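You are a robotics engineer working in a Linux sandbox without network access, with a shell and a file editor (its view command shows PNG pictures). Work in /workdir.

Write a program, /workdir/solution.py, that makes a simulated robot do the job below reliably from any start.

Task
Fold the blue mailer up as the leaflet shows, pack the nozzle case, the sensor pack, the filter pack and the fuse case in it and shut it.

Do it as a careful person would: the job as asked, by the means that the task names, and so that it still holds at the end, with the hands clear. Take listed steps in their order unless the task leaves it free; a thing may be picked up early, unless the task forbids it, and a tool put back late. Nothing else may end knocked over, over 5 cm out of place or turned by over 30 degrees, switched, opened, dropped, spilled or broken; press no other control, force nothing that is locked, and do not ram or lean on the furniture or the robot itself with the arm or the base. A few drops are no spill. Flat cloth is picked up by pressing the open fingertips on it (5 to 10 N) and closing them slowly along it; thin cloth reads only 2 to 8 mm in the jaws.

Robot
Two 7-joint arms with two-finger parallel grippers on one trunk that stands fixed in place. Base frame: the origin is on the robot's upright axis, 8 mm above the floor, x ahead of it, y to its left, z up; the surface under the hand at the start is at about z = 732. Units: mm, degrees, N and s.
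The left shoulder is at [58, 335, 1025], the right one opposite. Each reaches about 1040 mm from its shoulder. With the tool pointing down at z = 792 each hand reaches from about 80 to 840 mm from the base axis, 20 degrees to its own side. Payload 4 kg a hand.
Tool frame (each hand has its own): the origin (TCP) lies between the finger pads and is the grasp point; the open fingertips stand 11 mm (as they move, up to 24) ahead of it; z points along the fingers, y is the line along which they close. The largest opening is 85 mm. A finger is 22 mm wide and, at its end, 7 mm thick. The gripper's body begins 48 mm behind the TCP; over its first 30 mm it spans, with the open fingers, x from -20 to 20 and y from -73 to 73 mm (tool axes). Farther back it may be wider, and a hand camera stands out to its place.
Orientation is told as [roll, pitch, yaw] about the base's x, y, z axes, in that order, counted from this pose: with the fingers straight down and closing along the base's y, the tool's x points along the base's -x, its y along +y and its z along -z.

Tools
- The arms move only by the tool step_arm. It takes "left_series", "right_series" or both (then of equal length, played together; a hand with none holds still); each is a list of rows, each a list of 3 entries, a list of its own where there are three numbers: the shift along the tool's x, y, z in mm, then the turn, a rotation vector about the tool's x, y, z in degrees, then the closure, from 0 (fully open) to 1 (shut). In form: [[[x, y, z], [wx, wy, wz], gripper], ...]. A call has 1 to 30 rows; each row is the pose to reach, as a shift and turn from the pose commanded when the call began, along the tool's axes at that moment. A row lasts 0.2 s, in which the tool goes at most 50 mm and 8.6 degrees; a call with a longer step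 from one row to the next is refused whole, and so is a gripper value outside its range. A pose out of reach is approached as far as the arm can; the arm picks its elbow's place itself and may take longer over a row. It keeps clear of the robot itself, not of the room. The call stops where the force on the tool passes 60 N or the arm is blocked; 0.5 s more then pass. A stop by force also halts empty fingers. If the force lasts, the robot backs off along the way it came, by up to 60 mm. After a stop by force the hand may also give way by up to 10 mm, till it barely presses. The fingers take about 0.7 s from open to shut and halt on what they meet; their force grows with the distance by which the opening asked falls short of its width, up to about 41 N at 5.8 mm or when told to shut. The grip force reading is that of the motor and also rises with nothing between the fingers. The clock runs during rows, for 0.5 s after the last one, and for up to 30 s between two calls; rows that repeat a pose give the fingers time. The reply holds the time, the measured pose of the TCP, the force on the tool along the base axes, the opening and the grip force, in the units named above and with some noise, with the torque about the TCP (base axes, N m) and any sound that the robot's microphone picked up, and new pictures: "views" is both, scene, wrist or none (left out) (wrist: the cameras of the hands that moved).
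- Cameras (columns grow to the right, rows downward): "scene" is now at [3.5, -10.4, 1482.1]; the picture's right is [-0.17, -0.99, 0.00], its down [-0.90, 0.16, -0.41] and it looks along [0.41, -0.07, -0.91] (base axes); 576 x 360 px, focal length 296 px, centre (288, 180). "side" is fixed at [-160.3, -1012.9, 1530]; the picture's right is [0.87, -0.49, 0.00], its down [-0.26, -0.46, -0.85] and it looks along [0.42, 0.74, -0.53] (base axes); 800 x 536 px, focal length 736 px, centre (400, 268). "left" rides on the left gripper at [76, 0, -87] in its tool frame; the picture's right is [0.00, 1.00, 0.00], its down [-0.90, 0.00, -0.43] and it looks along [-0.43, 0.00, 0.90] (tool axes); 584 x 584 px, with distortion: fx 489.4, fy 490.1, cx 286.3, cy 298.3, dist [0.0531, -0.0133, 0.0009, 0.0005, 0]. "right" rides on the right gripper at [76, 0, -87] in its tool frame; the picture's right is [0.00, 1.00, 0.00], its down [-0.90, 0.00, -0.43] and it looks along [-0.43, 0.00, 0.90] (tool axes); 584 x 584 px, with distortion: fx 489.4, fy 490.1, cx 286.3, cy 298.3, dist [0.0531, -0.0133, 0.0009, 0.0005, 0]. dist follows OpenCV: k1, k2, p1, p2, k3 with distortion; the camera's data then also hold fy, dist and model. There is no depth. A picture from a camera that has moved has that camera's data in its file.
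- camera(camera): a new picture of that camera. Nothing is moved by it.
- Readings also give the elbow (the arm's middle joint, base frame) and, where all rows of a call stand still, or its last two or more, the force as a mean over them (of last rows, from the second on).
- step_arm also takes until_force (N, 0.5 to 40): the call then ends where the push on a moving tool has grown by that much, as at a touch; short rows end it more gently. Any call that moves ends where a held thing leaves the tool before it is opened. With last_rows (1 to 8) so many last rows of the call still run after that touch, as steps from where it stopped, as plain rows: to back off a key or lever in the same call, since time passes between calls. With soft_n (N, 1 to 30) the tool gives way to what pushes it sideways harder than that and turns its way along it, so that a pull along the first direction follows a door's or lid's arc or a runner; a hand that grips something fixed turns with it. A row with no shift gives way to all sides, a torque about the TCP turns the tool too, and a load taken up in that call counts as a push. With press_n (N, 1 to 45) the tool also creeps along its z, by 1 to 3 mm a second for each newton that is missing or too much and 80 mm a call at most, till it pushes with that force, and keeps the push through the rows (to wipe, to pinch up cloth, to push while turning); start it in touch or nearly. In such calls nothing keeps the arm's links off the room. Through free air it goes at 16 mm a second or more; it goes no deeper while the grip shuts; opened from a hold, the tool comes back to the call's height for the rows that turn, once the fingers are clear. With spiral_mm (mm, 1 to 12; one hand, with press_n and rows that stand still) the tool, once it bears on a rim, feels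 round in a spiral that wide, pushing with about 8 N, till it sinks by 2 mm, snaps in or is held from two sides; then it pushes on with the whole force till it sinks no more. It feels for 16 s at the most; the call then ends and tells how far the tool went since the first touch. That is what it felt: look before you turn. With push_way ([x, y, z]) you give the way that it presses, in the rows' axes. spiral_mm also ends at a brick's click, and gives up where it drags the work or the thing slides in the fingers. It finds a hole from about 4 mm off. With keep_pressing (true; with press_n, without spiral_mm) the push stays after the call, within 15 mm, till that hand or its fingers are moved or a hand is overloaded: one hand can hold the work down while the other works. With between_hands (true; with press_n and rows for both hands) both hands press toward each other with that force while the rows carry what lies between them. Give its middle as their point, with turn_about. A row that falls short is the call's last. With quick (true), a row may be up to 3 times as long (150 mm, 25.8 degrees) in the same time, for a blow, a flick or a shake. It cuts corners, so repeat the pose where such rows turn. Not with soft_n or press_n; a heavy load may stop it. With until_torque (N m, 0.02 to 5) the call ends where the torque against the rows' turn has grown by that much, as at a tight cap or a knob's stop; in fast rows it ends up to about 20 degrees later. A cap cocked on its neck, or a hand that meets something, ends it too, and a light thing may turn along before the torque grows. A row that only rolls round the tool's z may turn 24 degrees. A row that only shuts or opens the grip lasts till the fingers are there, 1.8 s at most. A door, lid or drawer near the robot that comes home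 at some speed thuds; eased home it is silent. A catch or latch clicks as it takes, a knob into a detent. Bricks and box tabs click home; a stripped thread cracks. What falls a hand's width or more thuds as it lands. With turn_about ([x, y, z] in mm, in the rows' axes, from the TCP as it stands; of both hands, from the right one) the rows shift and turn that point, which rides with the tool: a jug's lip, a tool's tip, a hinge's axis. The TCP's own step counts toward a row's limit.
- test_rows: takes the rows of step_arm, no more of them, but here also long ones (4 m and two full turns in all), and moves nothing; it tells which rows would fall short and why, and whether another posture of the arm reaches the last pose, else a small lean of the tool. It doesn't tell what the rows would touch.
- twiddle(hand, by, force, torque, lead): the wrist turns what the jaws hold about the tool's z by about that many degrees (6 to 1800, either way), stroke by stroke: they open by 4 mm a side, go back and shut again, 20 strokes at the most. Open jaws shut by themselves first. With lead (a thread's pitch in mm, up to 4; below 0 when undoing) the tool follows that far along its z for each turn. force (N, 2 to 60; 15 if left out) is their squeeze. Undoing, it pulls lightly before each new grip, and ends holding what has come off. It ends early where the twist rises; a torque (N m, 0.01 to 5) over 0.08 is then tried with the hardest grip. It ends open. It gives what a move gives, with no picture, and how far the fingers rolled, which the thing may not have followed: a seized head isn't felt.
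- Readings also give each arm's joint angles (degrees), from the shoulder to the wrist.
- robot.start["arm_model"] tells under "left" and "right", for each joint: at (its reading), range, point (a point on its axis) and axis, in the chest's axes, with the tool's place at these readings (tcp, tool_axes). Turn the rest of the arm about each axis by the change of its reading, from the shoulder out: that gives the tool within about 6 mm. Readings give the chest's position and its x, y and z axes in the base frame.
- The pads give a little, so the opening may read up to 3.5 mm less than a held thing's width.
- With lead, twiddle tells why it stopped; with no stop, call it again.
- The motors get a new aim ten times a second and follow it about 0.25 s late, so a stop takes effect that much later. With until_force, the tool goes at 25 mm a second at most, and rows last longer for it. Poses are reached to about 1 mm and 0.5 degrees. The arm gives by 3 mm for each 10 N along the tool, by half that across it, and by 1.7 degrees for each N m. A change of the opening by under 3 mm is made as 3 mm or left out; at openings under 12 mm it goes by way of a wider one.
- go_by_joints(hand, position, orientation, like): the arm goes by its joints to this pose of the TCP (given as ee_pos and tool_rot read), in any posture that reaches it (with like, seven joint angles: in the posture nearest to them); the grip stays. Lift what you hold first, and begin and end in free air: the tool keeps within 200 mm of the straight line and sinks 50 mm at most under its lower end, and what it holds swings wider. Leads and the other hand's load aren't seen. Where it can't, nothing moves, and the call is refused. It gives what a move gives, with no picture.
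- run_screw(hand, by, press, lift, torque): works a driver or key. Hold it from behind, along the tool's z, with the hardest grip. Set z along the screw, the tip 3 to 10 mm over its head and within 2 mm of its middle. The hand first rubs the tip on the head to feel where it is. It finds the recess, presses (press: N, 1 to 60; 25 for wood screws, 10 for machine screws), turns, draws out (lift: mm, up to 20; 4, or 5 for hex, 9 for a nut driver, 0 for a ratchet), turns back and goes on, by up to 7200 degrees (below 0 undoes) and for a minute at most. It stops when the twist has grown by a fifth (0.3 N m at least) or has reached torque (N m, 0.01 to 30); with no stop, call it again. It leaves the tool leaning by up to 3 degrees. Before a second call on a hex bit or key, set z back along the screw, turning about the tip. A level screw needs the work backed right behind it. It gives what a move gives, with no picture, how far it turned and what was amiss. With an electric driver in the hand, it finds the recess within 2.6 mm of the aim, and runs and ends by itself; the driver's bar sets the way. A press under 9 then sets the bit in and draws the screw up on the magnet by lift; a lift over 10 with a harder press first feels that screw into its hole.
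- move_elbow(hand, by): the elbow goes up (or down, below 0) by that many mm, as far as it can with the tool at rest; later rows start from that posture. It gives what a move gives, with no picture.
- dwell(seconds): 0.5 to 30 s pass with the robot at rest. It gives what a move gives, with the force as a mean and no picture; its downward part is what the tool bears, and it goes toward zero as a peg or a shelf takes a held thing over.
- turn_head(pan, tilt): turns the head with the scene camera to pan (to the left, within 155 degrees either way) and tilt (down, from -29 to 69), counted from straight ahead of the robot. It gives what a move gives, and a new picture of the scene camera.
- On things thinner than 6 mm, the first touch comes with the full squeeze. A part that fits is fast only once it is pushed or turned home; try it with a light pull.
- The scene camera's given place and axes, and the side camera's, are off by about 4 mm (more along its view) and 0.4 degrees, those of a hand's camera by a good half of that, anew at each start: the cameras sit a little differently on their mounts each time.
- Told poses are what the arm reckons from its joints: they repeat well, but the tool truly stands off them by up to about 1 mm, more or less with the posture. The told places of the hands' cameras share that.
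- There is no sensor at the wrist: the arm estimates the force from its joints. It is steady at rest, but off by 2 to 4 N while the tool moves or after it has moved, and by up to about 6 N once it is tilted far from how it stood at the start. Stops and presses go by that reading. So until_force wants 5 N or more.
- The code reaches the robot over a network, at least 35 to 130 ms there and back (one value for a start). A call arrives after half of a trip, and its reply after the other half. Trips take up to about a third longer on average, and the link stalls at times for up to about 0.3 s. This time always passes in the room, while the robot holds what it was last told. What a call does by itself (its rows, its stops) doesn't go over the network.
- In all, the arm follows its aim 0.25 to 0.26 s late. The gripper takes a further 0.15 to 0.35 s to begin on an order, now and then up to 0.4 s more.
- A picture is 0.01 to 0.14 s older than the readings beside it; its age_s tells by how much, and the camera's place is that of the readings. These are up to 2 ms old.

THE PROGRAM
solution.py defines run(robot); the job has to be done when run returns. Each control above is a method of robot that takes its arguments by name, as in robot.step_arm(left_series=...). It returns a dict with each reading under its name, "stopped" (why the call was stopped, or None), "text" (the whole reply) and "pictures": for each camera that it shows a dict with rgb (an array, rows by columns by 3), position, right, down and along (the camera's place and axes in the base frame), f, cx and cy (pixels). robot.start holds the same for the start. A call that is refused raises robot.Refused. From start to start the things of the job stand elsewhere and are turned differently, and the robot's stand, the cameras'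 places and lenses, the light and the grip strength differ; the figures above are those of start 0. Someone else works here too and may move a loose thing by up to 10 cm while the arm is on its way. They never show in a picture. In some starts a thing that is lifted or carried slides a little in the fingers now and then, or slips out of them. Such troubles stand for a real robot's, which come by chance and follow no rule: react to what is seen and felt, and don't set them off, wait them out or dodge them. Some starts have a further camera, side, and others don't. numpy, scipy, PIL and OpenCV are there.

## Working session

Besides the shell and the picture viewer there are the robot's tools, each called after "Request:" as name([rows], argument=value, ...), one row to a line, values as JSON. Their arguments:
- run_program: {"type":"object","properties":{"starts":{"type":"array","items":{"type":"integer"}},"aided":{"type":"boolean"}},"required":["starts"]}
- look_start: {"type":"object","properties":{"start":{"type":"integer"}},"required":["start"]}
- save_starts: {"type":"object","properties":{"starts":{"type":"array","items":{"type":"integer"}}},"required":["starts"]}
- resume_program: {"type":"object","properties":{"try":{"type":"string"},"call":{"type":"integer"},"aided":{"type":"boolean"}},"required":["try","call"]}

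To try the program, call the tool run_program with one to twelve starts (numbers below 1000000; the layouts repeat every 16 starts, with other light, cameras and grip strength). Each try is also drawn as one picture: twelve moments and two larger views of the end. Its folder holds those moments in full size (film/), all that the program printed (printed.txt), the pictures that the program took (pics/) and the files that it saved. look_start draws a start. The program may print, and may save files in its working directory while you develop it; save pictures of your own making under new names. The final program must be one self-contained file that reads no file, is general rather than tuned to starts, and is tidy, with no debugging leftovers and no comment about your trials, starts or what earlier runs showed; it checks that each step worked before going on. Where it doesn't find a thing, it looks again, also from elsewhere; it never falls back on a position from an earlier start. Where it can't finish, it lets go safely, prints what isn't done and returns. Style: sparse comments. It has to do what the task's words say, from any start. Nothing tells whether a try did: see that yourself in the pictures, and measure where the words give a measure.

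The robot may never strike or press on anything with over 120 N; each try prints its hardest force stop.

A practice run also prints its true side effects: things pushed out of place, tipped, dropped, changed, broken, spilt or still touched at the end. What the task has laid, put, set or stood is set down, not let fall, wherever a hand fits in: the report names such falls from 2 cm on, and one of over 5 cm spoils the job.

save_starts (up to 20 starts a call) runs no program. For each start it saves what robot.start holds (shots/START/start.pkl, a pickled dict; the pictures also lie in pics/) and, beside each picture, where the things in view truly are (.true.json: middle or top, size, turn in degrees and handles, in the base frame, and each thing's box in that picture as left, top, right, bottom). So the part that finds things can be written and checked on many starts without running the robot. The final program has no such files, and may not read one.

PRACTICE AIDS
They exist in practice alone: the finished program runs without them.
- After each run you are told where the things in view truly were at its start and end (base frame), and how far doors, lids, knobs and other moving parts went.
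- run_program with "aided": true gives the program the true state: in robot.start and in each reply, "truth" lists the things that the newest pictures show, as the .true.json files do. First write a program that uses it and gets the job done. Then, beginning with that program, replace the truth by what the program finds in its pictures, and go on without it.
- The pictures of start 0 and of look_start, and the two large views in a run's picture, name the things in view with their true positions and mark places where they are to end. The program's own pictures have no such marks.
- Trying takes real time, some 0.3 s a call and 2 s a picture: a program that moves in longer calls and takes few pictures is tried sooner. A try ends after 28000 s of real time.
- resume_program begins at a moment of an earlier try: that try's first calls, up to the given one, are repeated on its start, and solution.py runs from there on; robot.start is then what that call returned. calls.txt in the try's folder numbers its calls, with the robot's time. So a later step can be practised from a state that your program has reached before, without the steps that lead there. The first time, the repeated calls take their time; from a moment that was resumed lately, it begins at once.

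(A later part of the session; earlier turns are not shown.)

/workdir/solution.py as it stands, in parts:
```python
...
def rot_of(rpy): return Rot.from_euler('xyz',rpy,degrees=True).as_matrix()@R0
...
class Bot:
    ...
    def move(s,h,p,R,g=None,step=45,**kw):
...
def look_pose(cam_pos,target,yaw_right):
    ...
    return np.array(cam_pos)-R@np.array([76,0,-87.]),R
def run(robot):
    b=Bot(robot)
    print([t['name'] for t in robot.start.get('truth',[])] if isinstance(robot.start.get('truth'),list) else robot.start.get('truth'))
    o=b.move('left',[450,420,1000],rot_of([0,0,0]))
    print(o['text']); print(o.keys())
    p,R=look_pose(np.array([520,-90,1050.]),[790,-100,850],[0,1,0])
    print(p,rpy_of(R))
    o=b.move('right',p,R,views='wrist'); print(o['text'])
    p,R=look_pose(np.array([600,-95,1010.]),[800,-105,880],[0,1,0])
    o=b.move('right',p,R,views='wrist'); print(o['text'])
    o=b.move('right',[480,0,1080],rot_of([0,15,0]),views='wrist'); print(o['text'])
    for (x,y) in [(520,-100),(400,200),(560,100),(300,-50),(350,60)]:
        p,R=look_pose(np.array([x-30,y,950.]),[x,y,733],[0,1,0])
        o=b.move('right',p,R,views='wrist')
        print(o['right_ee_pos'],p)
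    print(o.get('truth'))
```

View /workdir/v/a.png

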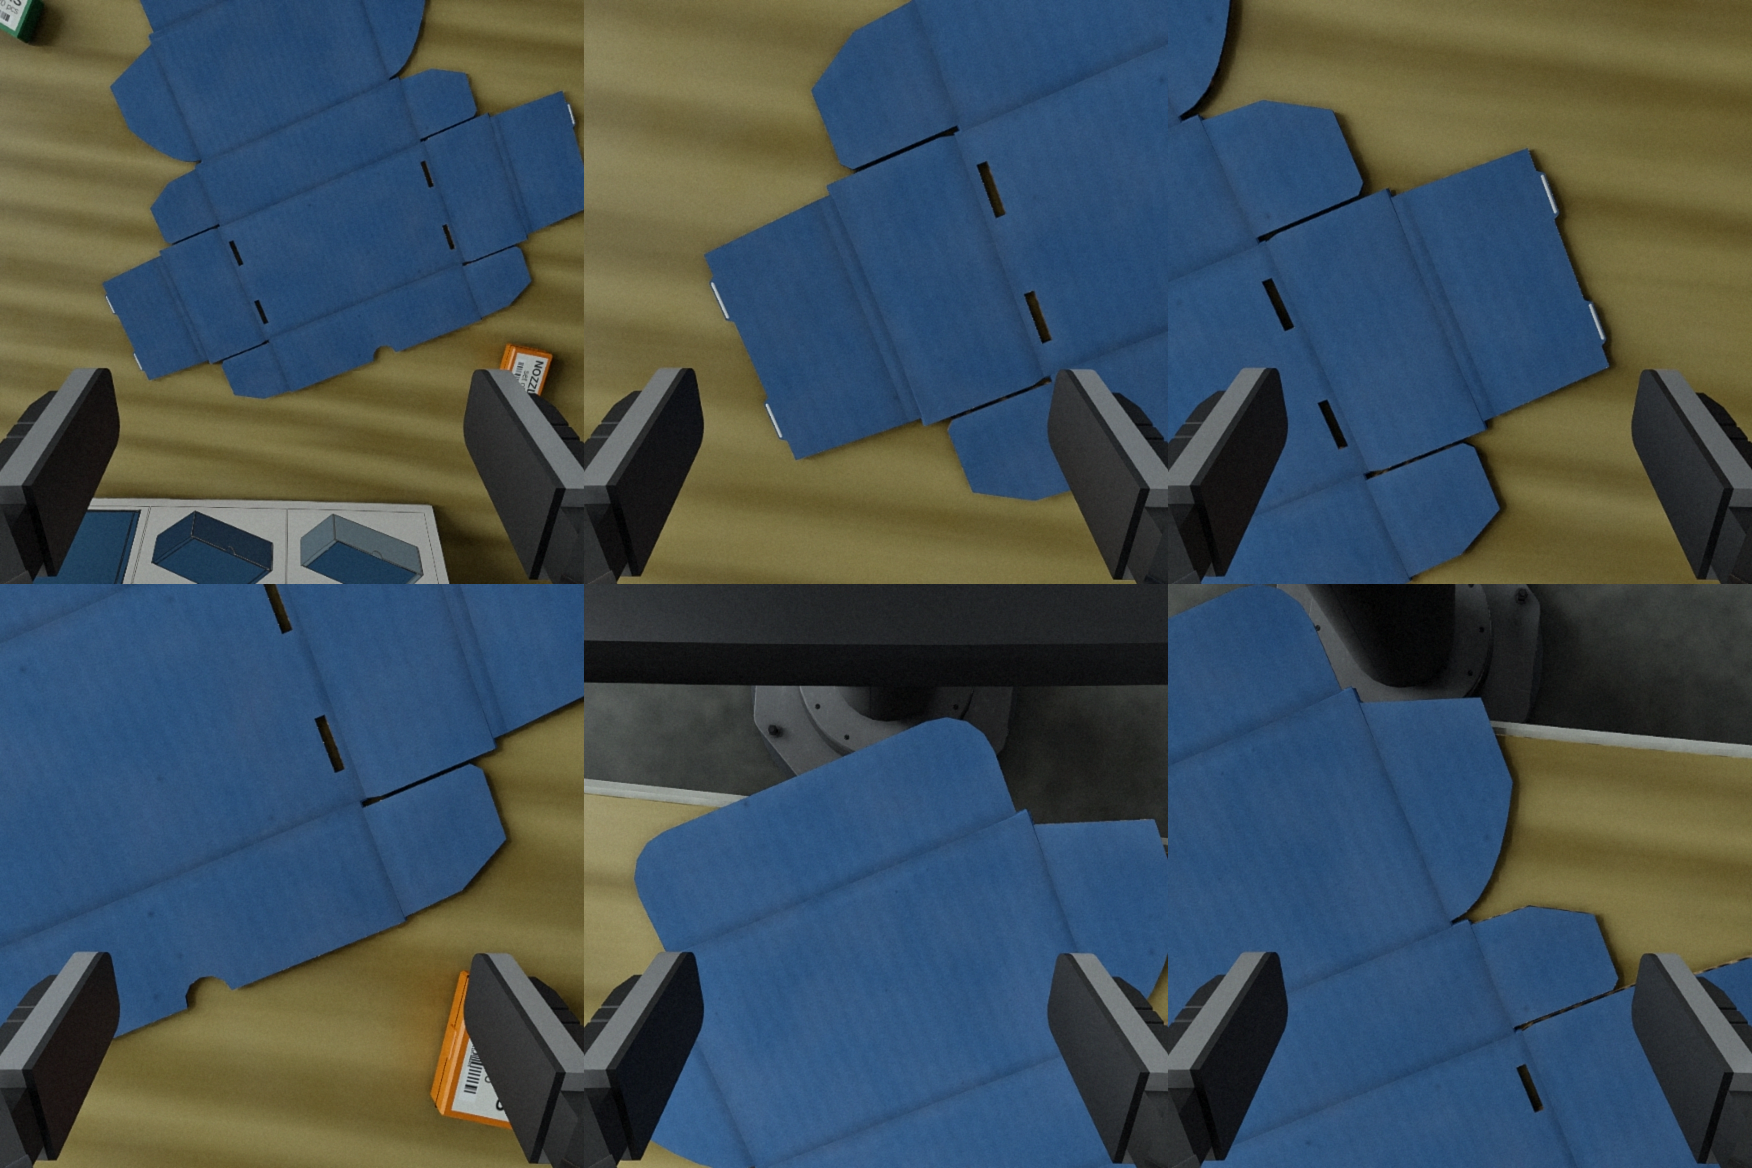

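```bash
cd /workdir; cat > vis.py <<'E'
import numpy as np, cv2, json
def load(path):
    c=json.load(open(path.replace('.png','.json'))); c['rgb']=cv2.imread(path)[:,:,::-1].copy(); return c
def project(c,P):
    P=np.asarray(P,float)-np.array(c['position'])
    z=P@np.array(c['along']); x=P@np.array(c['right'])/z; y=P@np.array(c['down'])/z
    if 'dist' in c:
        k1,k2,p1,p2,k3=c['dist']; r2=x*x+y*y; r2c=np.minimum(r2,1.5); f=1+k1*r2c+k2*r2c**2+k3*r2c**3
        x,y=x*f+2*p1*x*y+p2*(r2+2*x*x), y*f+p1*(r2+2*y*y)+2*p2*x*y
    return np.stack([c['cx']+c['f']*x,c['cy']+c.get('fy',c['f'])*y],-1),z
def ortho(c,o,ex,ey,xr,yr,s):
    xs=np.arange(xr[0],xr[1],1/s); ys=np.arange(yr[1],yr[0],-1/s)
    P=np.array(o)+xs[None,:,None]*np.array(ex)+ys[:,None,None]*np.array(ey)
    uv,z=project(c,P); uv[z<=0]=-10
    return cv2.remap(c['rgb'],uv[...,0].astype('f4'),uv[...,1].astype('f4'),cv2.INTER_CUBIC),uv
E
python3 -c "
from vis import *
yaw=np.radians(112.3); ex=np.array([np.cos(yaw),np.sin(yaw),0]); ey=np.array([-np.sin(yaw),np.cos(yaw),0])
s=4
out=None;best=None
for i in [4,6,7,8,10,11]:
    c=load(f'runs/002_start0/pics/{i:03d}_right.png')
    im,uv=ortho(c,[467,47,735],ex,ey,(-230,230),(-130,290),s)
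    d=np.hypot(uv[...,0]-290,uv[...,1]-260)+(300 if i==4 else 0)
    bad=(uv[...,0]<1)|(uv[...,0]>582)|(uv[...,1]<1)|(uv[...,1]>582)|((uv[...,1]>360)&((uv[...,0]<125)|(uv[...,0]>458)))
    d[bad]=1e9
    if out is None: out=im*0;best=d*0+1e8
    m=d<best; out[m]=im[m];best[m]=d[m]
out=np.clip(out*1.4,0,255).astype('u1')[:,:,::-1].copy()
cv2.imwrite('v/blank_raw.png',out)
for x in range(-220,230,20):
    u=int((x+230)*s); cv2.line(out,(u,0),(u,out.shape[0]),(255,255,255) if x%100==0 else (160,160,160),1); cv2.putText(out,str(x),(u+2,12),0,0.45,(0,255,255),1)
for y in range(-120,290,20):
    v=int((290-y)*s); cv2.line(out,(0,v),(out.shape[1],v),(255,255,255) if y%100==0 else (160,160,160),1); cv2.putText(out,str(y),(2,v-2),0,0.45,(0,255,255),1)
cv2.imwrite('v/a.png',out)
"
python3 - <<'E'
s=open('solution.py').read()
i=s.index('def run(')
s=s[:i]+'''def run(robot):
    b=Bot(robot)
    o=b.move('left',[400,450,1000],rot_of([0,0,0]))
    for y,z in [(-10,930),(-90,930),(-170,930),(-10,850),(-90,850)]:
        x=800+(z-850)*0.5
        p,R=look_pose(np.array([x-190,y,z+130.]),[x,y,z],[0,1,0])
        o=b.move('right',p,R,views='wrist')
    robot.turn_head(pan=-7,tilt=40)
'''
open('solution.py','w').write(s)
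E
```

```text
(no output)
```

View /workdir/v/a.png

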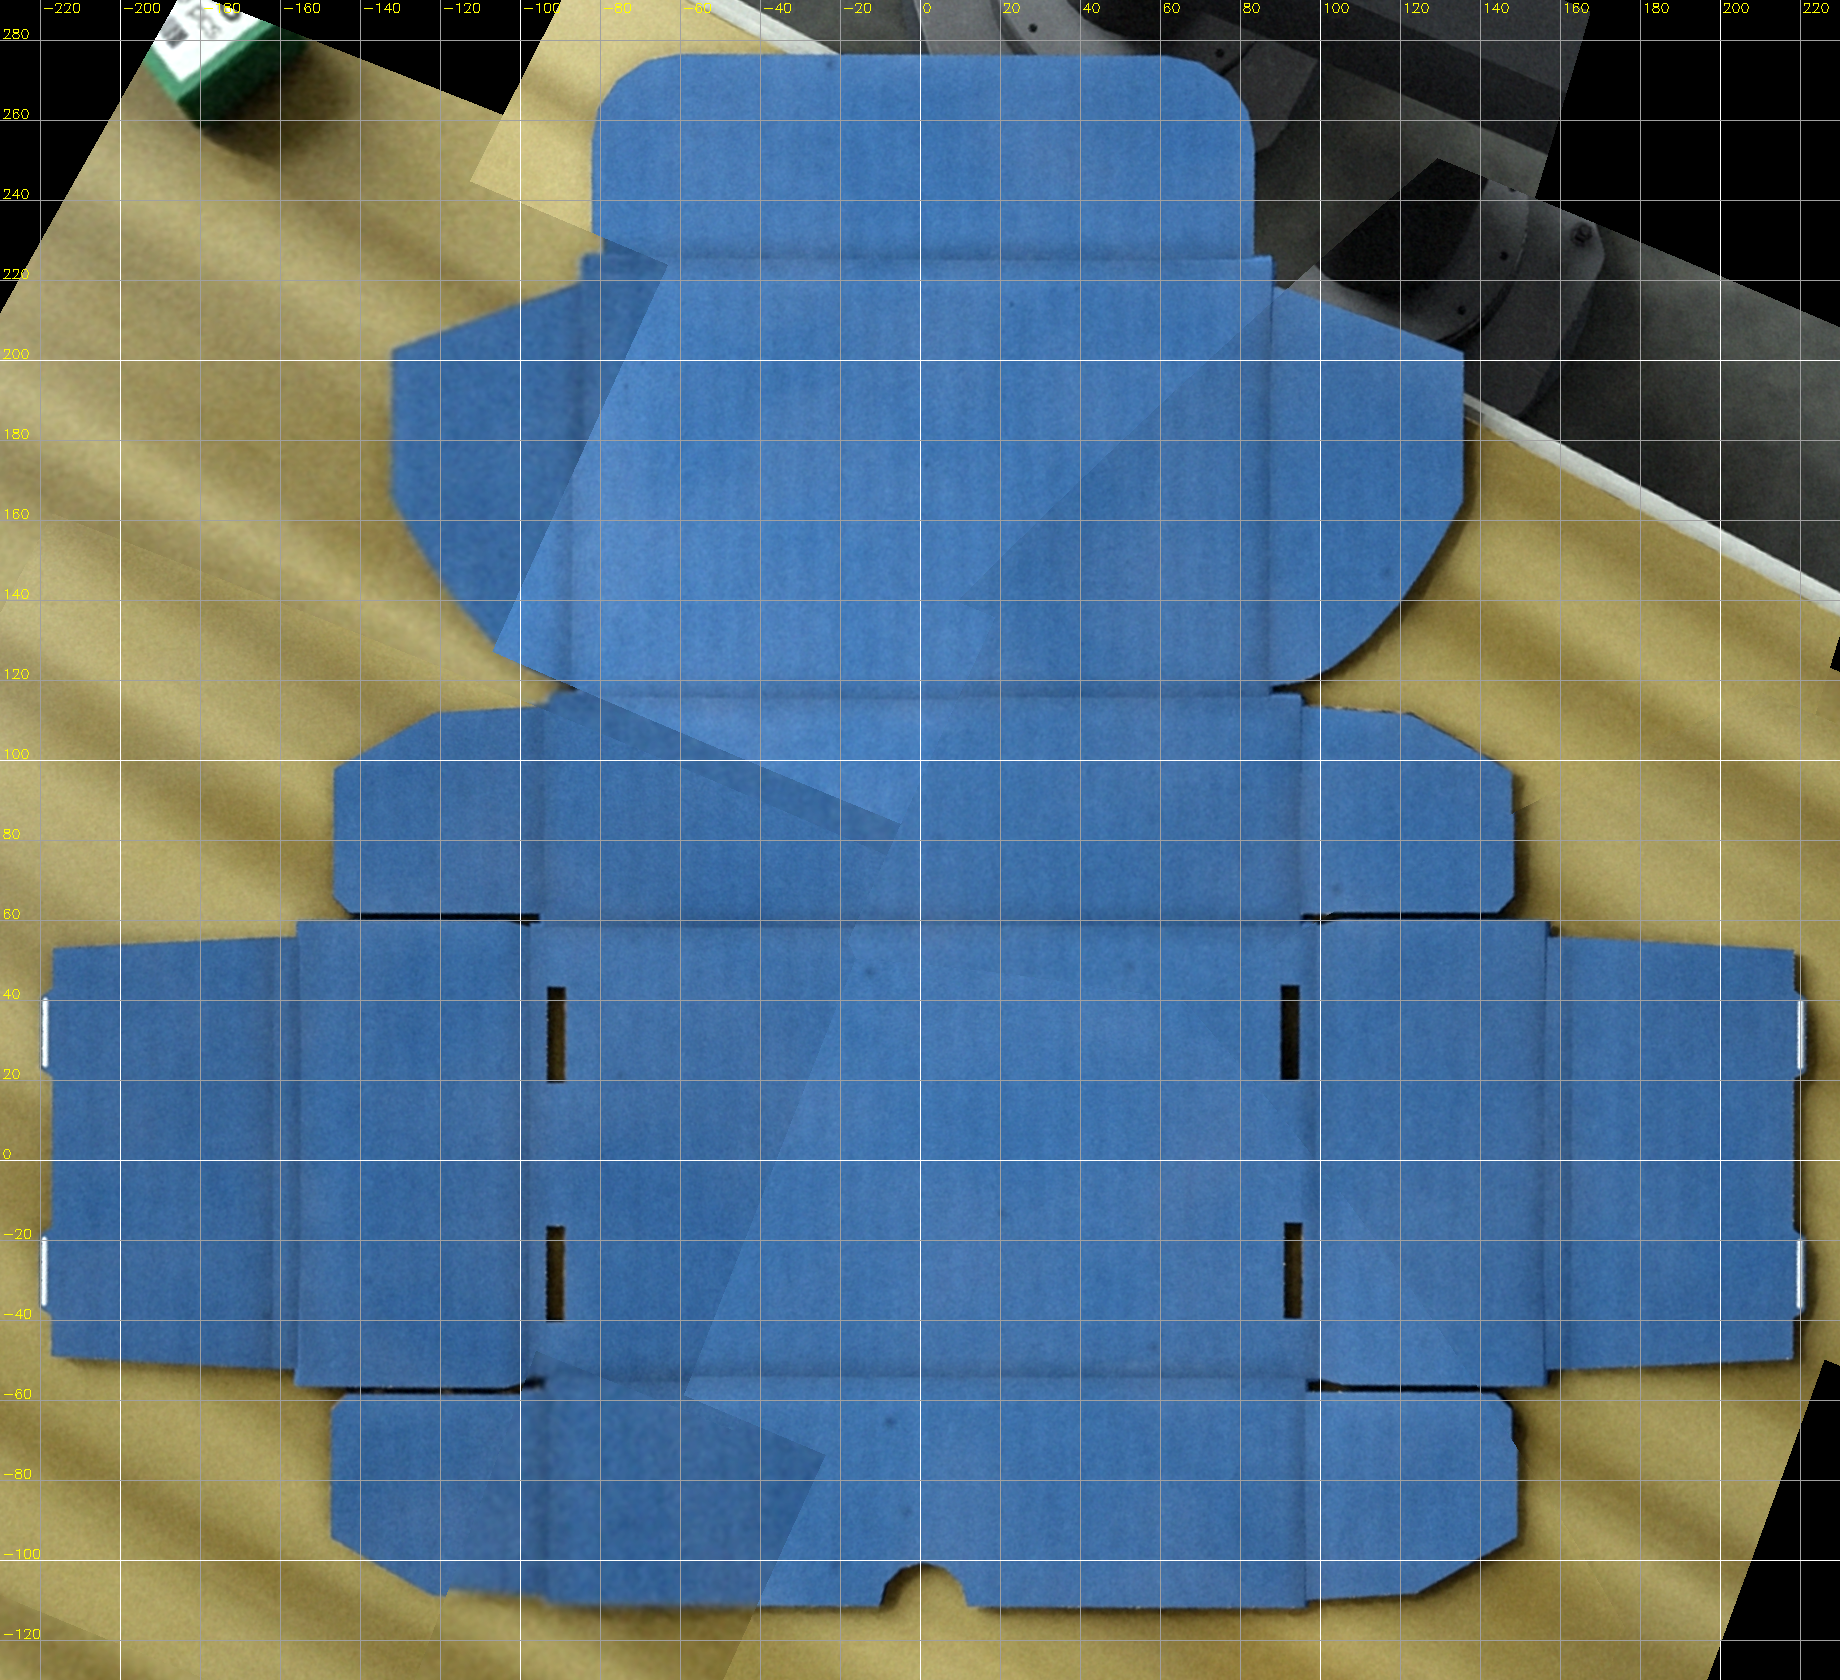

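Request:
run_program(starts=[0])

```text
start 0: the program ran to its end; ended at 11 s after 7 calls; force stops 0; side effects: none; picture: runs/003_start0/film.png
truly, at the start (base frame, mm): blue mailer middle [467.0, 47.0, 733.0], turned 112.0 degrees; nozzle case middle [592.0, 216.0, 740.0], turned -11.0 degrees; blue mailer inside top [463.0, 45.0, 735.0], turned 112.0 degrees; sensor pack middle [393.0, 386.0, 740.0], turned 128.0 degrees; filter pack middle [273.0, -236.0, 740.0], turned 61.0 degrees; fuse case middle [281.0, -355.0, 740.0], turned 57.0 degrees; blue mailer left inner wall middle [540.0, -129.0, 733.0], turned to 0.0 degrees (shut 90.0, open 0.0); blue mailer right front ear middle [499.0, 190.0, 733.0], turned to -0.0 degrees (shut 90.0, open 0.0); blue mailer left wall top middle [528.0, -100.0, 733.0], turned to 0.0 degrees (shut 90.0, open 0.0); blue mailer left outer wall middle [515.0, -70.0, 733.0], turned to -0.0 degrees (shut 90.0, open 0.0); blue mailer left back ear middle [435.0, -96.0, 733.0], turned to 0.0 degrees (shut 90.0, open 0.0); blue mailer right inner wall middle [394.0, 223.0, 733.0], turned to 0.0 degrees (shut 90.0, open 0.0); blue mailer right wall top middle [406.0, 194.0, 733.0], turned to 0.0 degrees (shut 90.0, open 0.0); blue mailer right outer wall middle [418.0, 164.0, 733.0], turned to -0.0 degrees (shut 90.0, open 0.0); blue mailer left front ear middle [590.0, -32.0, 733.0], turned to -0.0 degrees (shut 90.0, open 0.0); blue mailer left lid wing middle [352.0, -117.0, 733.0], turned to 0.0 degrees (shut 90.0, open 0.0)
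truly, at the end (base frame, mm): blue mailer middle [467.0, 47.0, 733.0], turned 112.0 degrees; nozzle case middle [592.0, 216.0, 740.0], turned -11.0 degrees; blue mailer inside top [463.0, 45.0, 735.0], turned 112.0 degrees; sensor pack middle [393.0, 386.0, 740.0], turned 128.0 degrees; filter pack middle [273.0, -236.0, 740.0], turned 61.0 degrees; fuse case middle [281.0, -355.0, 740.0], turned 57.0 degrees; mailer leaflet middle [816.0, -70.0, 865.0], turned -91.0 degrees; blue mailer left front ear middle [590.0, -32.0, 733.0], turned to -0.0 degrees (shut 90.0, open 0.0); blue mailer left inner wall middle [540.0, -129.0, 733.0], turned to 0.0 degrees (shut 90.0, open 0.0); blue mailer left wall top middle [528.0, -100.0, 733.0], turned to 0.0 degrees (shut 90.0, open 0.0); blue mailer left outer wall middle [515.0, -70.0, 733.0], turned to -0.0 degrees (shut 90.0, open 0.0); blue mailer front wall middle [545.0, 79.0, 733.0], turned to 0.0 degrees (shut 90.0, open 0.0); blue mailer right inner wall middle [394.0, 223.0, 733.0], turned to 0.0 degrees (shut 90.0, open 0.0); blue mailer left back ear middle [435.0, -96.0, 733.0], turned to 0.0 degrees (shut 90.0, open 0.0); blue mailer right wall top middle [406.0, 194.0, 733.0], turned to 0.0 degrees (shut 90.0, open 0.0); blue mailer right front ear middle [499.0, 190.0, 733.0], turned to -0.0 degrees (shut 90.0, open 0.0)
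truly, parts that move: blue mailer left inner wall turns from 90 (shut) to 0 (open) degrees: 0 at the start, 0 to 0 on the way, 0 at the end; blue mailer right front ear turns from 90 (shut) to 0 (open) degrees: -0 at the start, -0 to -0 on the way, -0 at the end; blue mailer left wall top turns from 90 (shut) to 0 (open) degrees: 0 at the start, 0 to 0 on the way, 0 at the end; blue mailer left outer wall turns from 90 (shut) to 0 (open) degrees: -0 at the start, -0 to -0 on the way, -0 at the end; blue mailer left back ear turns from 90 (shut) to 0 (open) degrees: 0 at the start, 0 to 0 on the way, 0 at the end; blue mailer right inner wall turns from 90 (shut) to 0 (open) degrees: 0 at the start, 0 to 0 on the way, 0 at the end; blue mailer right wall top turns from 90 (shut) to 0 (open) degrees: 0 at the start, 0 to 0 on the way, 0 at the end; blue mailer right outer wall turns from 90 (shut) to 0 (open) degrees: -0 at the start, -0 to -0 on the way, -0 at the end
```

```bash
cd /workdir; ls runs/003_start0/pics/*.png; python3 -c "
import cv2, numpy as np,glob
fs=sorted(glob.glob('runs/003_start0/pics/*right.png'))[1:]
ims=[cv2.resize(cv2.imread(f)[::-1,::-1],None,fx=1.5,fy=1.5,interpolation=cv2.INTER_CUBIC) for f in fs]
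cv2.imwrite('v/a.png',np.clip(1.4*np.vstack([np.hstack([ims[0],ims[2]]),np.hstack(ims[3:5])]),0,255).astype('u1'))
"
```

```text
runs/003_start0/pics/000_left.png
runs/003_start0/pics/000_right.png
runs/003_start0/pics/000_scene.png
runs/003_start0/pics/000_side.png
runs/003_start0/pics/002_right.png
runs/003_start0/pics/003_right.png
runs/003_start0/pics/005_right.png
runs/003_start0/pics/006_right.png
runs/003_start0/pics/007_right.png
runs/003_start0/pics/008_scene.png
```

View /workdir/v/a.png

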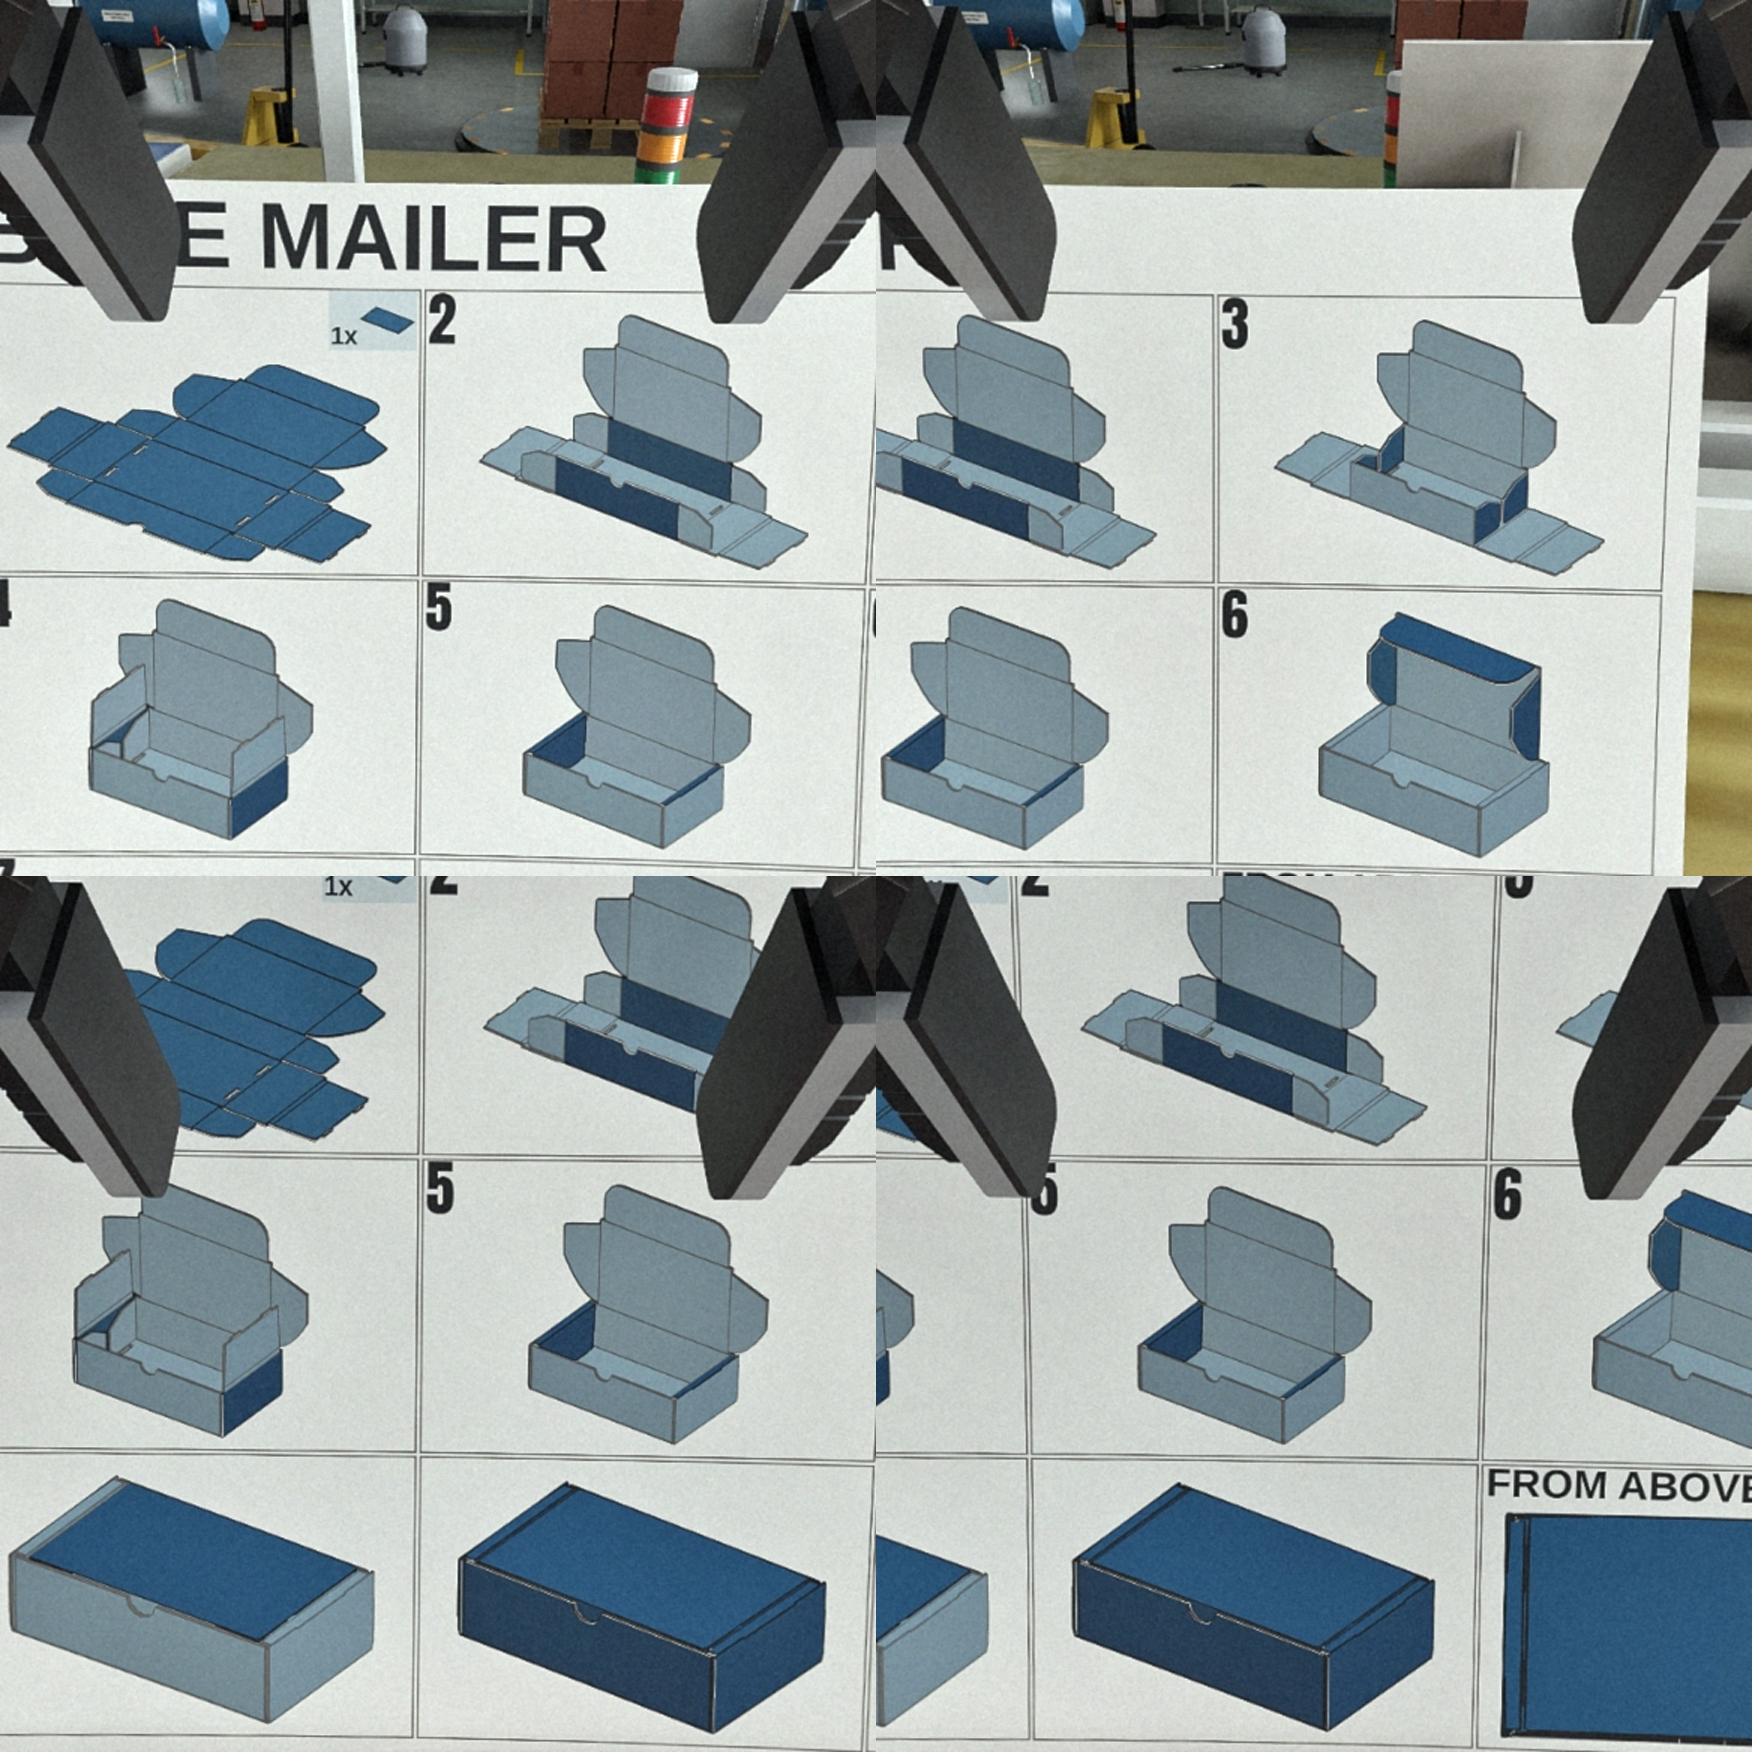

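```bash
cd /workdir; pip list 2>/dev/null | head -30
cat > lib.py <<'E'
import numpy as np, cv2
from scipy.spatial.transform import Rotation as Rot

HANDS = ('left', 'right')
DOWN = np.diag([-1., 1., -1.])
X, Y, Z = np.eye(3)


def vec(*a):
    return np.array(a, float)


def unit(v):
    return np.asarray(v, float) / np.linalg.norm(v)


def turn(axis, deg):
    return Rot.from_rotvec(unit(axis) * deg, degrees=True).as_matrix()


def rotvec(R):
    return Rot.from_matrix(R).as_rotvec(degrees=True)


def tip_ahead(width):
    return 11 + np.sqrt(57.5 ** 2 - (width / 2 - 5.7) ** 2) - 44.2


class Pose:
    """A hand: the point between its fingertips, its axes and its opening."""

    def __init__(self, tip, R, w):
        self.tip, self.R, self.w = np.array(tip, float), R, float(w)

    @property
    def tcp(self):
        return self.tip - tip_ahead(self.w) * self.R[:, 2]

    def moved(self, d):
        return Pose(self.tip + d, self.R, self.w)

    def opened(self, w):
        return Pose(self.tip, self.R, w)

    def turned(self, point, axis, deg):
        T = turn(axis, deg)
        return Pose(point + T @ (self.tip - point), T @ self.R, self.w)

    def towards(self, other, t):
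        T = Rot.from_rotvec(rotvec(self.R.T @ other.R) * t, degrees=True).as_matrix()
        return Pose(self.tip + (other.tip - self.tip) * t, self.R @ T, self.w + (other.w - self.w) * t)


class Arms:
    def __init__(self, robot):
        self.robot, self.last = robot, robot.start
        self.aim = {h: self.measured(h) for h in HANDS}
        self.aim = {h: Pose(p.tip, p.R, min(p.w, 85)) for h, p in self.aim.items()}

    def measured(self, hand, w=None):
        R = Rot.from_euler('xyz', self.last[hand + '_tool_rot'], degrees=True).as_matrix() @ DOWN
        w = float(np.clip(self.last[hand + '_grip_width'], 0, 85)) if w is None else w
        return Pose(np.array(self.last[hand + '_ee_pos']) + tip_ahead(w) * R[:, 2], R, w)

    def force(self, hand):
        return np.array(self.last[hand + '_wrist_force'])

    def sync(self, *hands):
        for h in hands:
            self.aim[h] = self.measured(h, self.aim[h].w)

    def rows(self, hand, poses):
        a = self.aim[hand]
        return [[(a.R.T @ (p.tcp - a.tcp)).tolist(), rotvec(a.R.T @ p.R).tolist(),
                 float(np.clip(1 - p.w / 85, 0, 1))] for p in poses]

    def play(self, paths, **options):
        n = len(next(iter(paths.values())))
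        for i in range(0, n, 30):
            series = {h + '_series': self.rows(h, p[i:i + 30]) for h, p in paths.items()}
            self.last = self.robot.step_arm(**series, **options)
            for h, p in paths.items():
                self.aim[h] = p[min(n, i + 30) - 1]
            if self.last['stopped']:
                self.sync(*paths)
                break
        return self.last

    def go(self, speed=200, **kw):
        """Moves one or both hands through lists of poses, in step with each other."""
        ways = {h: kw.pop(h) for h in HANDS if h in kw}
        ways = {h: [self.aim[h]] + (w if isinstance(w, list) else [w]) for h, w in ways.items()}
        paths = {h: [] for h in ways}
        for k in range(1, max(map(len, ways.values()))):
            legs = {h: (w[min(k - 1, len(w) - 1)], w[min(k, len(w) - 1)]) for h, w in ways.items()}
            n = max(max(np.linalg.norm(b.tcp - a.tcp) / min(45, speed * 0.2),
                        np.linalg.norm(rotvec(a.R.T @ b.R)) / 8, 1) for a, b in legs.values())
            n = int(np.ceil(n - 1e-6))
            for h, (a, b) in legs.items():
                paths[h] += [a.towards(b, (i + 1) / n) for i in range(n)]
        return self.play(paths, **kw)


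class Frame:
    def __init__(self, origin, yaw):
        self.o, self.yaw, self.R = np.array(origin, float), yaw, turn(Z, yaw)

    def at(self, *p):
        return self.o + self.R @ vec(*p)

    def local(self, p):
        return self.R.T @ (p - self.o)

    def put(self, p):
        return Pose(self.o + self.R @ p.tip, self.R @ p.R, p.w)


def grip_axes(camera_side, lean_x=0, lean_y=0):
    """Fingers down, the camera at the given bearing, then the wrist leant towards +x and +y."""
    return turn(X, -lean_y) @ turn(Y, lean_x) @ turn(Z, camera_side - 180) @ DOWN
E
cat > dbg.py <<'E'

# ---- dev helpers
def T(o):
    return {t['name'].replace('blue mailer ', ''): t for t in o.get('truth') or []}
SHORT={'left':'L','right':'R','front':'f','back':'b','wall':'W','ear':'E','outer':'o','inner':'i','top':'T','lid':'lid','wing':'wg','tuck':'tk','flap':''}
def angs(o):
    t=T(o)
    s=' '.join('%s=%.0f'%(''.join(SHORT[w] for w in n.split()),v['now']) for n,v in sorted(t.items()) if 'now' in v)
    m=t.get('blue mailer')
    return s+(' M%s y%.0f t%.0f'%(m['centre'],m['yaw'],m['tilt']) if m else '')
def true_frame(o):
    t=T(o); m=t['blue mailer']
    return Frame([m['centre'][0],m['centre'][1],m['foot_top_z'][0]],m['yaw'])
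def rep(A,F,tag,hands=('left','right'),a=True):
    s=tag+' t=%.0f'%A.last['clock']
    for h in hands:
        m=A.measured(h)
        s+=' |%s %s w%.1f F%s'%(h[0],np.round(F.local(m.tip),1).tolist(),m.w,np.round(F.R.T@A.force(h),1).tolist())
    print(s, 'STOP:'+str(A.last['stopped']) if A.last['stopped'] else '', angs(A.last) if a else '')
    for l in A.last['text'].split('\n'):
        if not (l.startswith(('left_','right_','clock','chest','head pan')) or 'joints allow' in l): print('    >>',l[:200])
def snap(A,cam='scene'):
    o=A.robot.camera(camera=cam); return o
E
cat > mk.sh <<'E'
#!/bin/bash
cat lib.py dbg.py "$@" > solution.py
E
chmod +x mk.sh
cat > e1.py <<'E'
def run(robot):
    A=Arms(robot); F=true_frame(robot.start); P=lambda x,y,z,R,w=0:F.put(Pose([x,y,z],R,w))
    print(F.o,F.yaw)
    RL=grip_axes(270,-25,0); RR=grip_axes(270,0,0)
    A.go(left=P(-60,0,100,RL),right=P(150,-160,100,RR)); rep(A,F,'over')
    A.sync('left','right')
    for g in (70,60,40,20,10,5,0):
        A.go(right=[P(150,-160,100,RR,g)]*4); rep(A,F,'w%d'%g,['right'],0)
    A.go(right=P(150,-140,15,RR)); rep(A,F,'a',['right'],0)
    A.go(right=P(60,-80,15,RR)); rep(A,F,'a',['right'],0)
    A.go(speed=10,right=P(60,-80,-8,RR),until_force=5); rep(A,F,'touch card',['right'],0)
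    A.go(right=P(60,-80,15,RR)); rep(A,F,'a',['right'],0)
    A.go(right=P(170,-90,15,RR)); rep(A,F,'a',['right'],0)
    A.go(speed=10,right=P(170,-90,-8,RR),until_force=5); rep(A,F,'touch table',['right'],0)
    A.go(right=P(170,-90,15,RR)); rep(A,F,'a',['right'],0)
    A.go(left=P(-60,0,10,RL)); rep(A,F,'a',['left'],0)
    A.go(left=[P(-60,0,10,RL)]*10,press_n=12,keep_pressing=True); rep(A,F,'press',['left'],0)
    # lift the right end by its edge with the side of the shut fingers
    RR=grip_axes(270,0,0)
    A.go(right=[P(235,0,15,RR),P(235,0,1,RR)]); rep(A,F,'a')
    A.go(speed=10,right=P(222,0,1,RR),until_force=5); rep(A,F,'edge')
    t=F.local(A.aim['right'].tip)
    for k in range(1,7):
        a=np.radians(5*k)
        A.go(speed=20,right=P(t[0]-55*(1-np.cos(a)),0,t[2]+55*np.sin(a),RR)); rep(A,F,'up')
    o=snap(A,'side'); print(angs(o))
    o=snap(A,'right'); print(angs(o))
    o=snap(A,'scene'); print(angs(o))
E
./mk.sh e1.py
```

```text
(no output)
```

Request:
run_program(starts=[11], aided=true)

```text
start 11: the program ran to its end; ended at 37 s after 28 calls; force stops 0; side effects: spares mailer is still touched; picture: runs/004_start11/film.png
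truly, at the start (base frame, mm): blue mailer middle [450.0, -12.0, 733.0], turned -85.0 degrees; nozzle case middle [554.0, 310.0, 740.0], turned 117.0 degrees; blue mailer inside top [454.0, -12.0, 735.0], turned -85.0 degrees; sensor pack middle [669.0, 152.0, 740.0], turned 82.0 degrees; filter pack middle [373.0, -278.0, 740.0], turned 125.0 degrees; fuse case middle [466.0, -384.0, 740.0], turned 49.0 degrees; blue mailer right inner wall middle [466.0, -202.0, 733.0], turned to 0.0 degrees (shut 90.0, open 0.0); blue mailer right wall top middle [464.0, -171.0, 733.0], turned to 0.0 degrees (shut 90.0, open 0.0); blue mailer right outer wall middle [461.0, -139.0, 733.0], turned to -0.0 degrees (shut 90.0, open 0.0); blue mailer right back ear middle [544.0, -124.0, 733.0], turned to 0.0 degrees (shut 90.0, open 0.0); blue mailer left back ear middle [522.0, 114.0, 733.0], turned to 0.0 degrees (shut 90.0, open 0.0); blue mailer left inner wall middle [433.0, 177.0, 733.0], turned to 0.0 degrees (shut 90.0, open 0.0); blue mailer left wall top middle [436.0, 146.0, 733.0], turned to 0.0 degrees (shut 90.0, open 0.0); blue mailer left outer wall middle [438.0, 114.0, 733.0], turned to -0.0 degrees (shut 90.0, open 0.0); blue mailer right front ear middle [377.0, -139.0, 733.0], turned to -0.0 degrees (shut 90.0, open 0.0); blue mailer left lid wing middle [609.0, 110.0, 733.0], turned to 0.0 degrees (shut 90.0, open 0.0)
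truly, at the end (base frame, mm): blue mailer middle [450.0, -14.0, 733.0], turned -85.0 degrees; nozzle case middle [554.0, 310.0, 740.0], turned 117.0 degrees; blue mailer inside top [454.0, -14.0, 735.0], turned -85.0 degrees; sensor pack middle [669.0, 152.0, 740.0], turned 82.0 degrees; filter pack middle [373.0, -278.0, 740.0], turned 125.0 degrees; fuse case middle [466.0, -384.0, 740.0], turned 49.0 degrees; blue mailer right inner wall middle [467.0, -204.0, 733.0], turned to 0.0 degrees (shut 90.0, open 0.0); blue mailer left outer wall middle [439.0, 112.0, 733.0], turned to 0.0 degrees (shut 90.0, open 0.0); blue mailer right wall top middle [464.0, -173.0, 733.0], turned to -0.0 degrees (shut 90.0, open 0.0); blue mailer left wall top middle [436.0, 144.0, 733.0], turned to -0.0 degrees (shut 90.0, open 0.0); blue mailer left back ear middle [523.0, 112.0, 733.0], turned to 0.0 degrees (shut 90.0, open 0.0); blue mailer left front ear middle [356.0, 98.0, 733.0], turned to 0.0 degrees (shut 90.0, open 0.0); blue mailer right outer wall middle [462.0, -141.0, 733.0], turned to 0.0 degrees (shut 90.0, open 0.0); blue mailer back wall middle [535.0, -7.0, 733.0], turned to 0.0 degrees (shut 90.0, open 0.0); blue mailer front wall middle [366.0, -22.0, 733.0], turned to 0.0 degrees (shut 90.0, open 0.0); blue mailer left inner wall middle [434.0, 175.0, 733.0], turned to -0.0 degrees (shut 90.0, open 0.0)
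truly, parts that move: blue mailer right inner wall turns from 90 (shut) to 0 (open) degrees: 0 at the start, 0 to 0 on the way, 0 at the end; blue mailer right wall top turns from 90 (shut) to 0 (open) degrees: 0 at the start, 0 to 0 on the way, -0 at the end; blue mailer right outer wall turns from 90 (shut) to 0 (open) degrees: -0 at the start, -0 to -0 on the way, 0 at the end; blue mailer right back ear turns from 90 (shut) to 0 (open) degrees: 0 at the start, 0 to 0 on the way, 0 at the end; blue mailer left back ear turns from 90 (shut) to 0 (open) degrees: 0 at the start, 0 to 0 on the way, 0 at the end; blue mailer left inner wall turns from 90 (shut) to 0 (open) degrees: 0 at the start, 0 to 0 on the way, -0 at the end; blue mailer left wall top turns from 90 (shut) to 0 (open) degrees: 0 at the start, 0 to 0 on the way, -0 at the end; blue mailer left outer wall turns from 90 (shut) to 0 (open) degrees: -0 at the start, -0 to -0 on the way, 0 at the end
 
    >> stopped in row 10 (right hand): the force on the tool changed by as much as was asked; the commanded pose now lies on the row's line, as far along as the tool got
a t=24 |r [170.9, -90.2, 15.1] w0.0 F[-0.0, -0.3, 0.9]  
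a t=25 |l [-60.2, 0.3, 9.7] w0.0 F[0.3, 0.9, -0.8]  
press t=28 |l [-56.0, 1.0, 3.0] w0.0 F[-5.4, 1.2, 9.5]  
a t=29 |l [-56.0, 1.0, 3.0] w0.0 F[-5.4, 0.9, 9.6] |r [234.7, -0.0, 0.9] w0.0 F[0.1, 0.4, 0.6]  bW=-0 fW=0 LbE=0 LfE=0 LiW=-0 LoW=0 LWT=-0 RiW=-0 RoW=0 RWT=-0 M[450.0, -14.0, 733.0] y-85 t0
edge t=31 |l [-56.0, 1.0, 3.0] w0.0 F[-6.0, 0.6, 11.5] |r [224.8, 0.4, 2.3] w0.0 F[-1.0, -0.4, 3.6] STOP:stopped in row 7 (right hand): the force on the tool changed by as much as was asked; the commanded pose now lies on the row's line, as far along as the tool got bW=-0 fW=0 LbE=0 LfE=0 LiW=-0 LoW=0 LWT=-0 RiW=-0 RoW=0 RWT=-0 M[450.0, -14.0, 733.0] y-85 t0
    >> stopped in row 7 (right hand): the force on the tool changed by as much as was asked; the commanded pose now lies on the row's line, as far along as the tool got
up t=32 |l [-56.0, 1.0, 3.0] w0.0 F[-5.9, 0.7, 11.3] |r [225.5, -0.9, 6.1] w0.0 F[-0.3, 0.5, 0.8]  bW=-0 fW=0 LbE=0 LfE=0 LiW=-0 LoW=0 LWT=-0 RiW=-0 RoW=0 RWT=-0 M[450.0, -14.0, 733.0] y-85 t0
up t=33 |l [-56.0, 1.0, 3.0] w0.0 F[-5.9, 0.6, 11.4] |r [224.5, -0.6, 10.5] w0.0 F[-0.8, -1.1, 0.2]  bW=-0 fW=0 LbE=0 LfE=0 LiW=-0 LoW=0 LWT=-0 RiW=-0 RoW=0 RWT=-0 M[450.0, -14.0, 733.0] y-85 t0
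up t=34 |l [-55.8, 1.0, 3.0] w0.0 F[-5.8, 0.6, 11.4] |r [224.2, -0.1, 15.6] w0.0 F[-0.5, -1.1, 0.1]  bW=-0 fW=0 LbE=0 LfE=0 LiW=-0 LoW=0 LWT=-0 RiW=-0 RoW=0 RWT=-0 M[450.0, -14.0, 733.0] y-85 t0
up t=35 |l [-55.8, 1.0, 3.0] w0.0 F[-5.8, 0.6, 11.4] |r [222.5, -0.6, 19.9] w0.0 F[-0.2, -1.0, 0.7]  bW=0 fW=0 LbE=0 LfE=0 LiW=-0 LoW=0 LWT=-0 RiW=-0 RoW=0 RWT=-0 M[450.0, -14.0, 733.0] y-85 t0
up t=36 |l [-55.8, 1.0, 3.0] w0.0 F[-5.9, 0.6, 11.5] |r [220.3, -0.4, 24.1] w0.0 F[-0.3, 0.0, 0.4]  bW=0 fW=0 LbE=0 LfE=0 LiW=-0 LoW=0 LWT=-0 RiW=-0 RoW=0 RWT=-0 M[450.0, -14.0, 733.0] y-85 t0
up t=37 |l [-55.8, 1.0, 3.0] w0.0 F[-5.7, 0.6, 11.3] |r [218.4, -0.7, 29.1] w0.0 F[-0.6, -0.0, 0.8]  bW=0 fW=0 LbE=0 LfE=0 LiW=-0 LoW=0 LWT=-0 RiW=-0 RoW=0 RWT=-0 M[450.0, -14.0, 733.0] y-85 t0
bW=0 fW=0 LbE=0 LfE=0 LiW=-0 LoW=0 LWT=-0 RiW=-0 RoW=0 RWT=-0 M[450.0, -14.0, 733.0] y-85 t0
bW=0 fW=0 LbE=0 LfE=0 LiW=-0 LoW=0 LWT=-0 RiW=0 RoW=0 RWT=-0 M[450.0, -14.0, 733.0] y-85 t0
bW=0 fW=0 LbE=0 LfE=0 LiW=-0 LoW=0 LWT=-0 RiW=0 RoW=0 RWT=-0 M[450.0, -14.0, 733.0] y-85 t0
```

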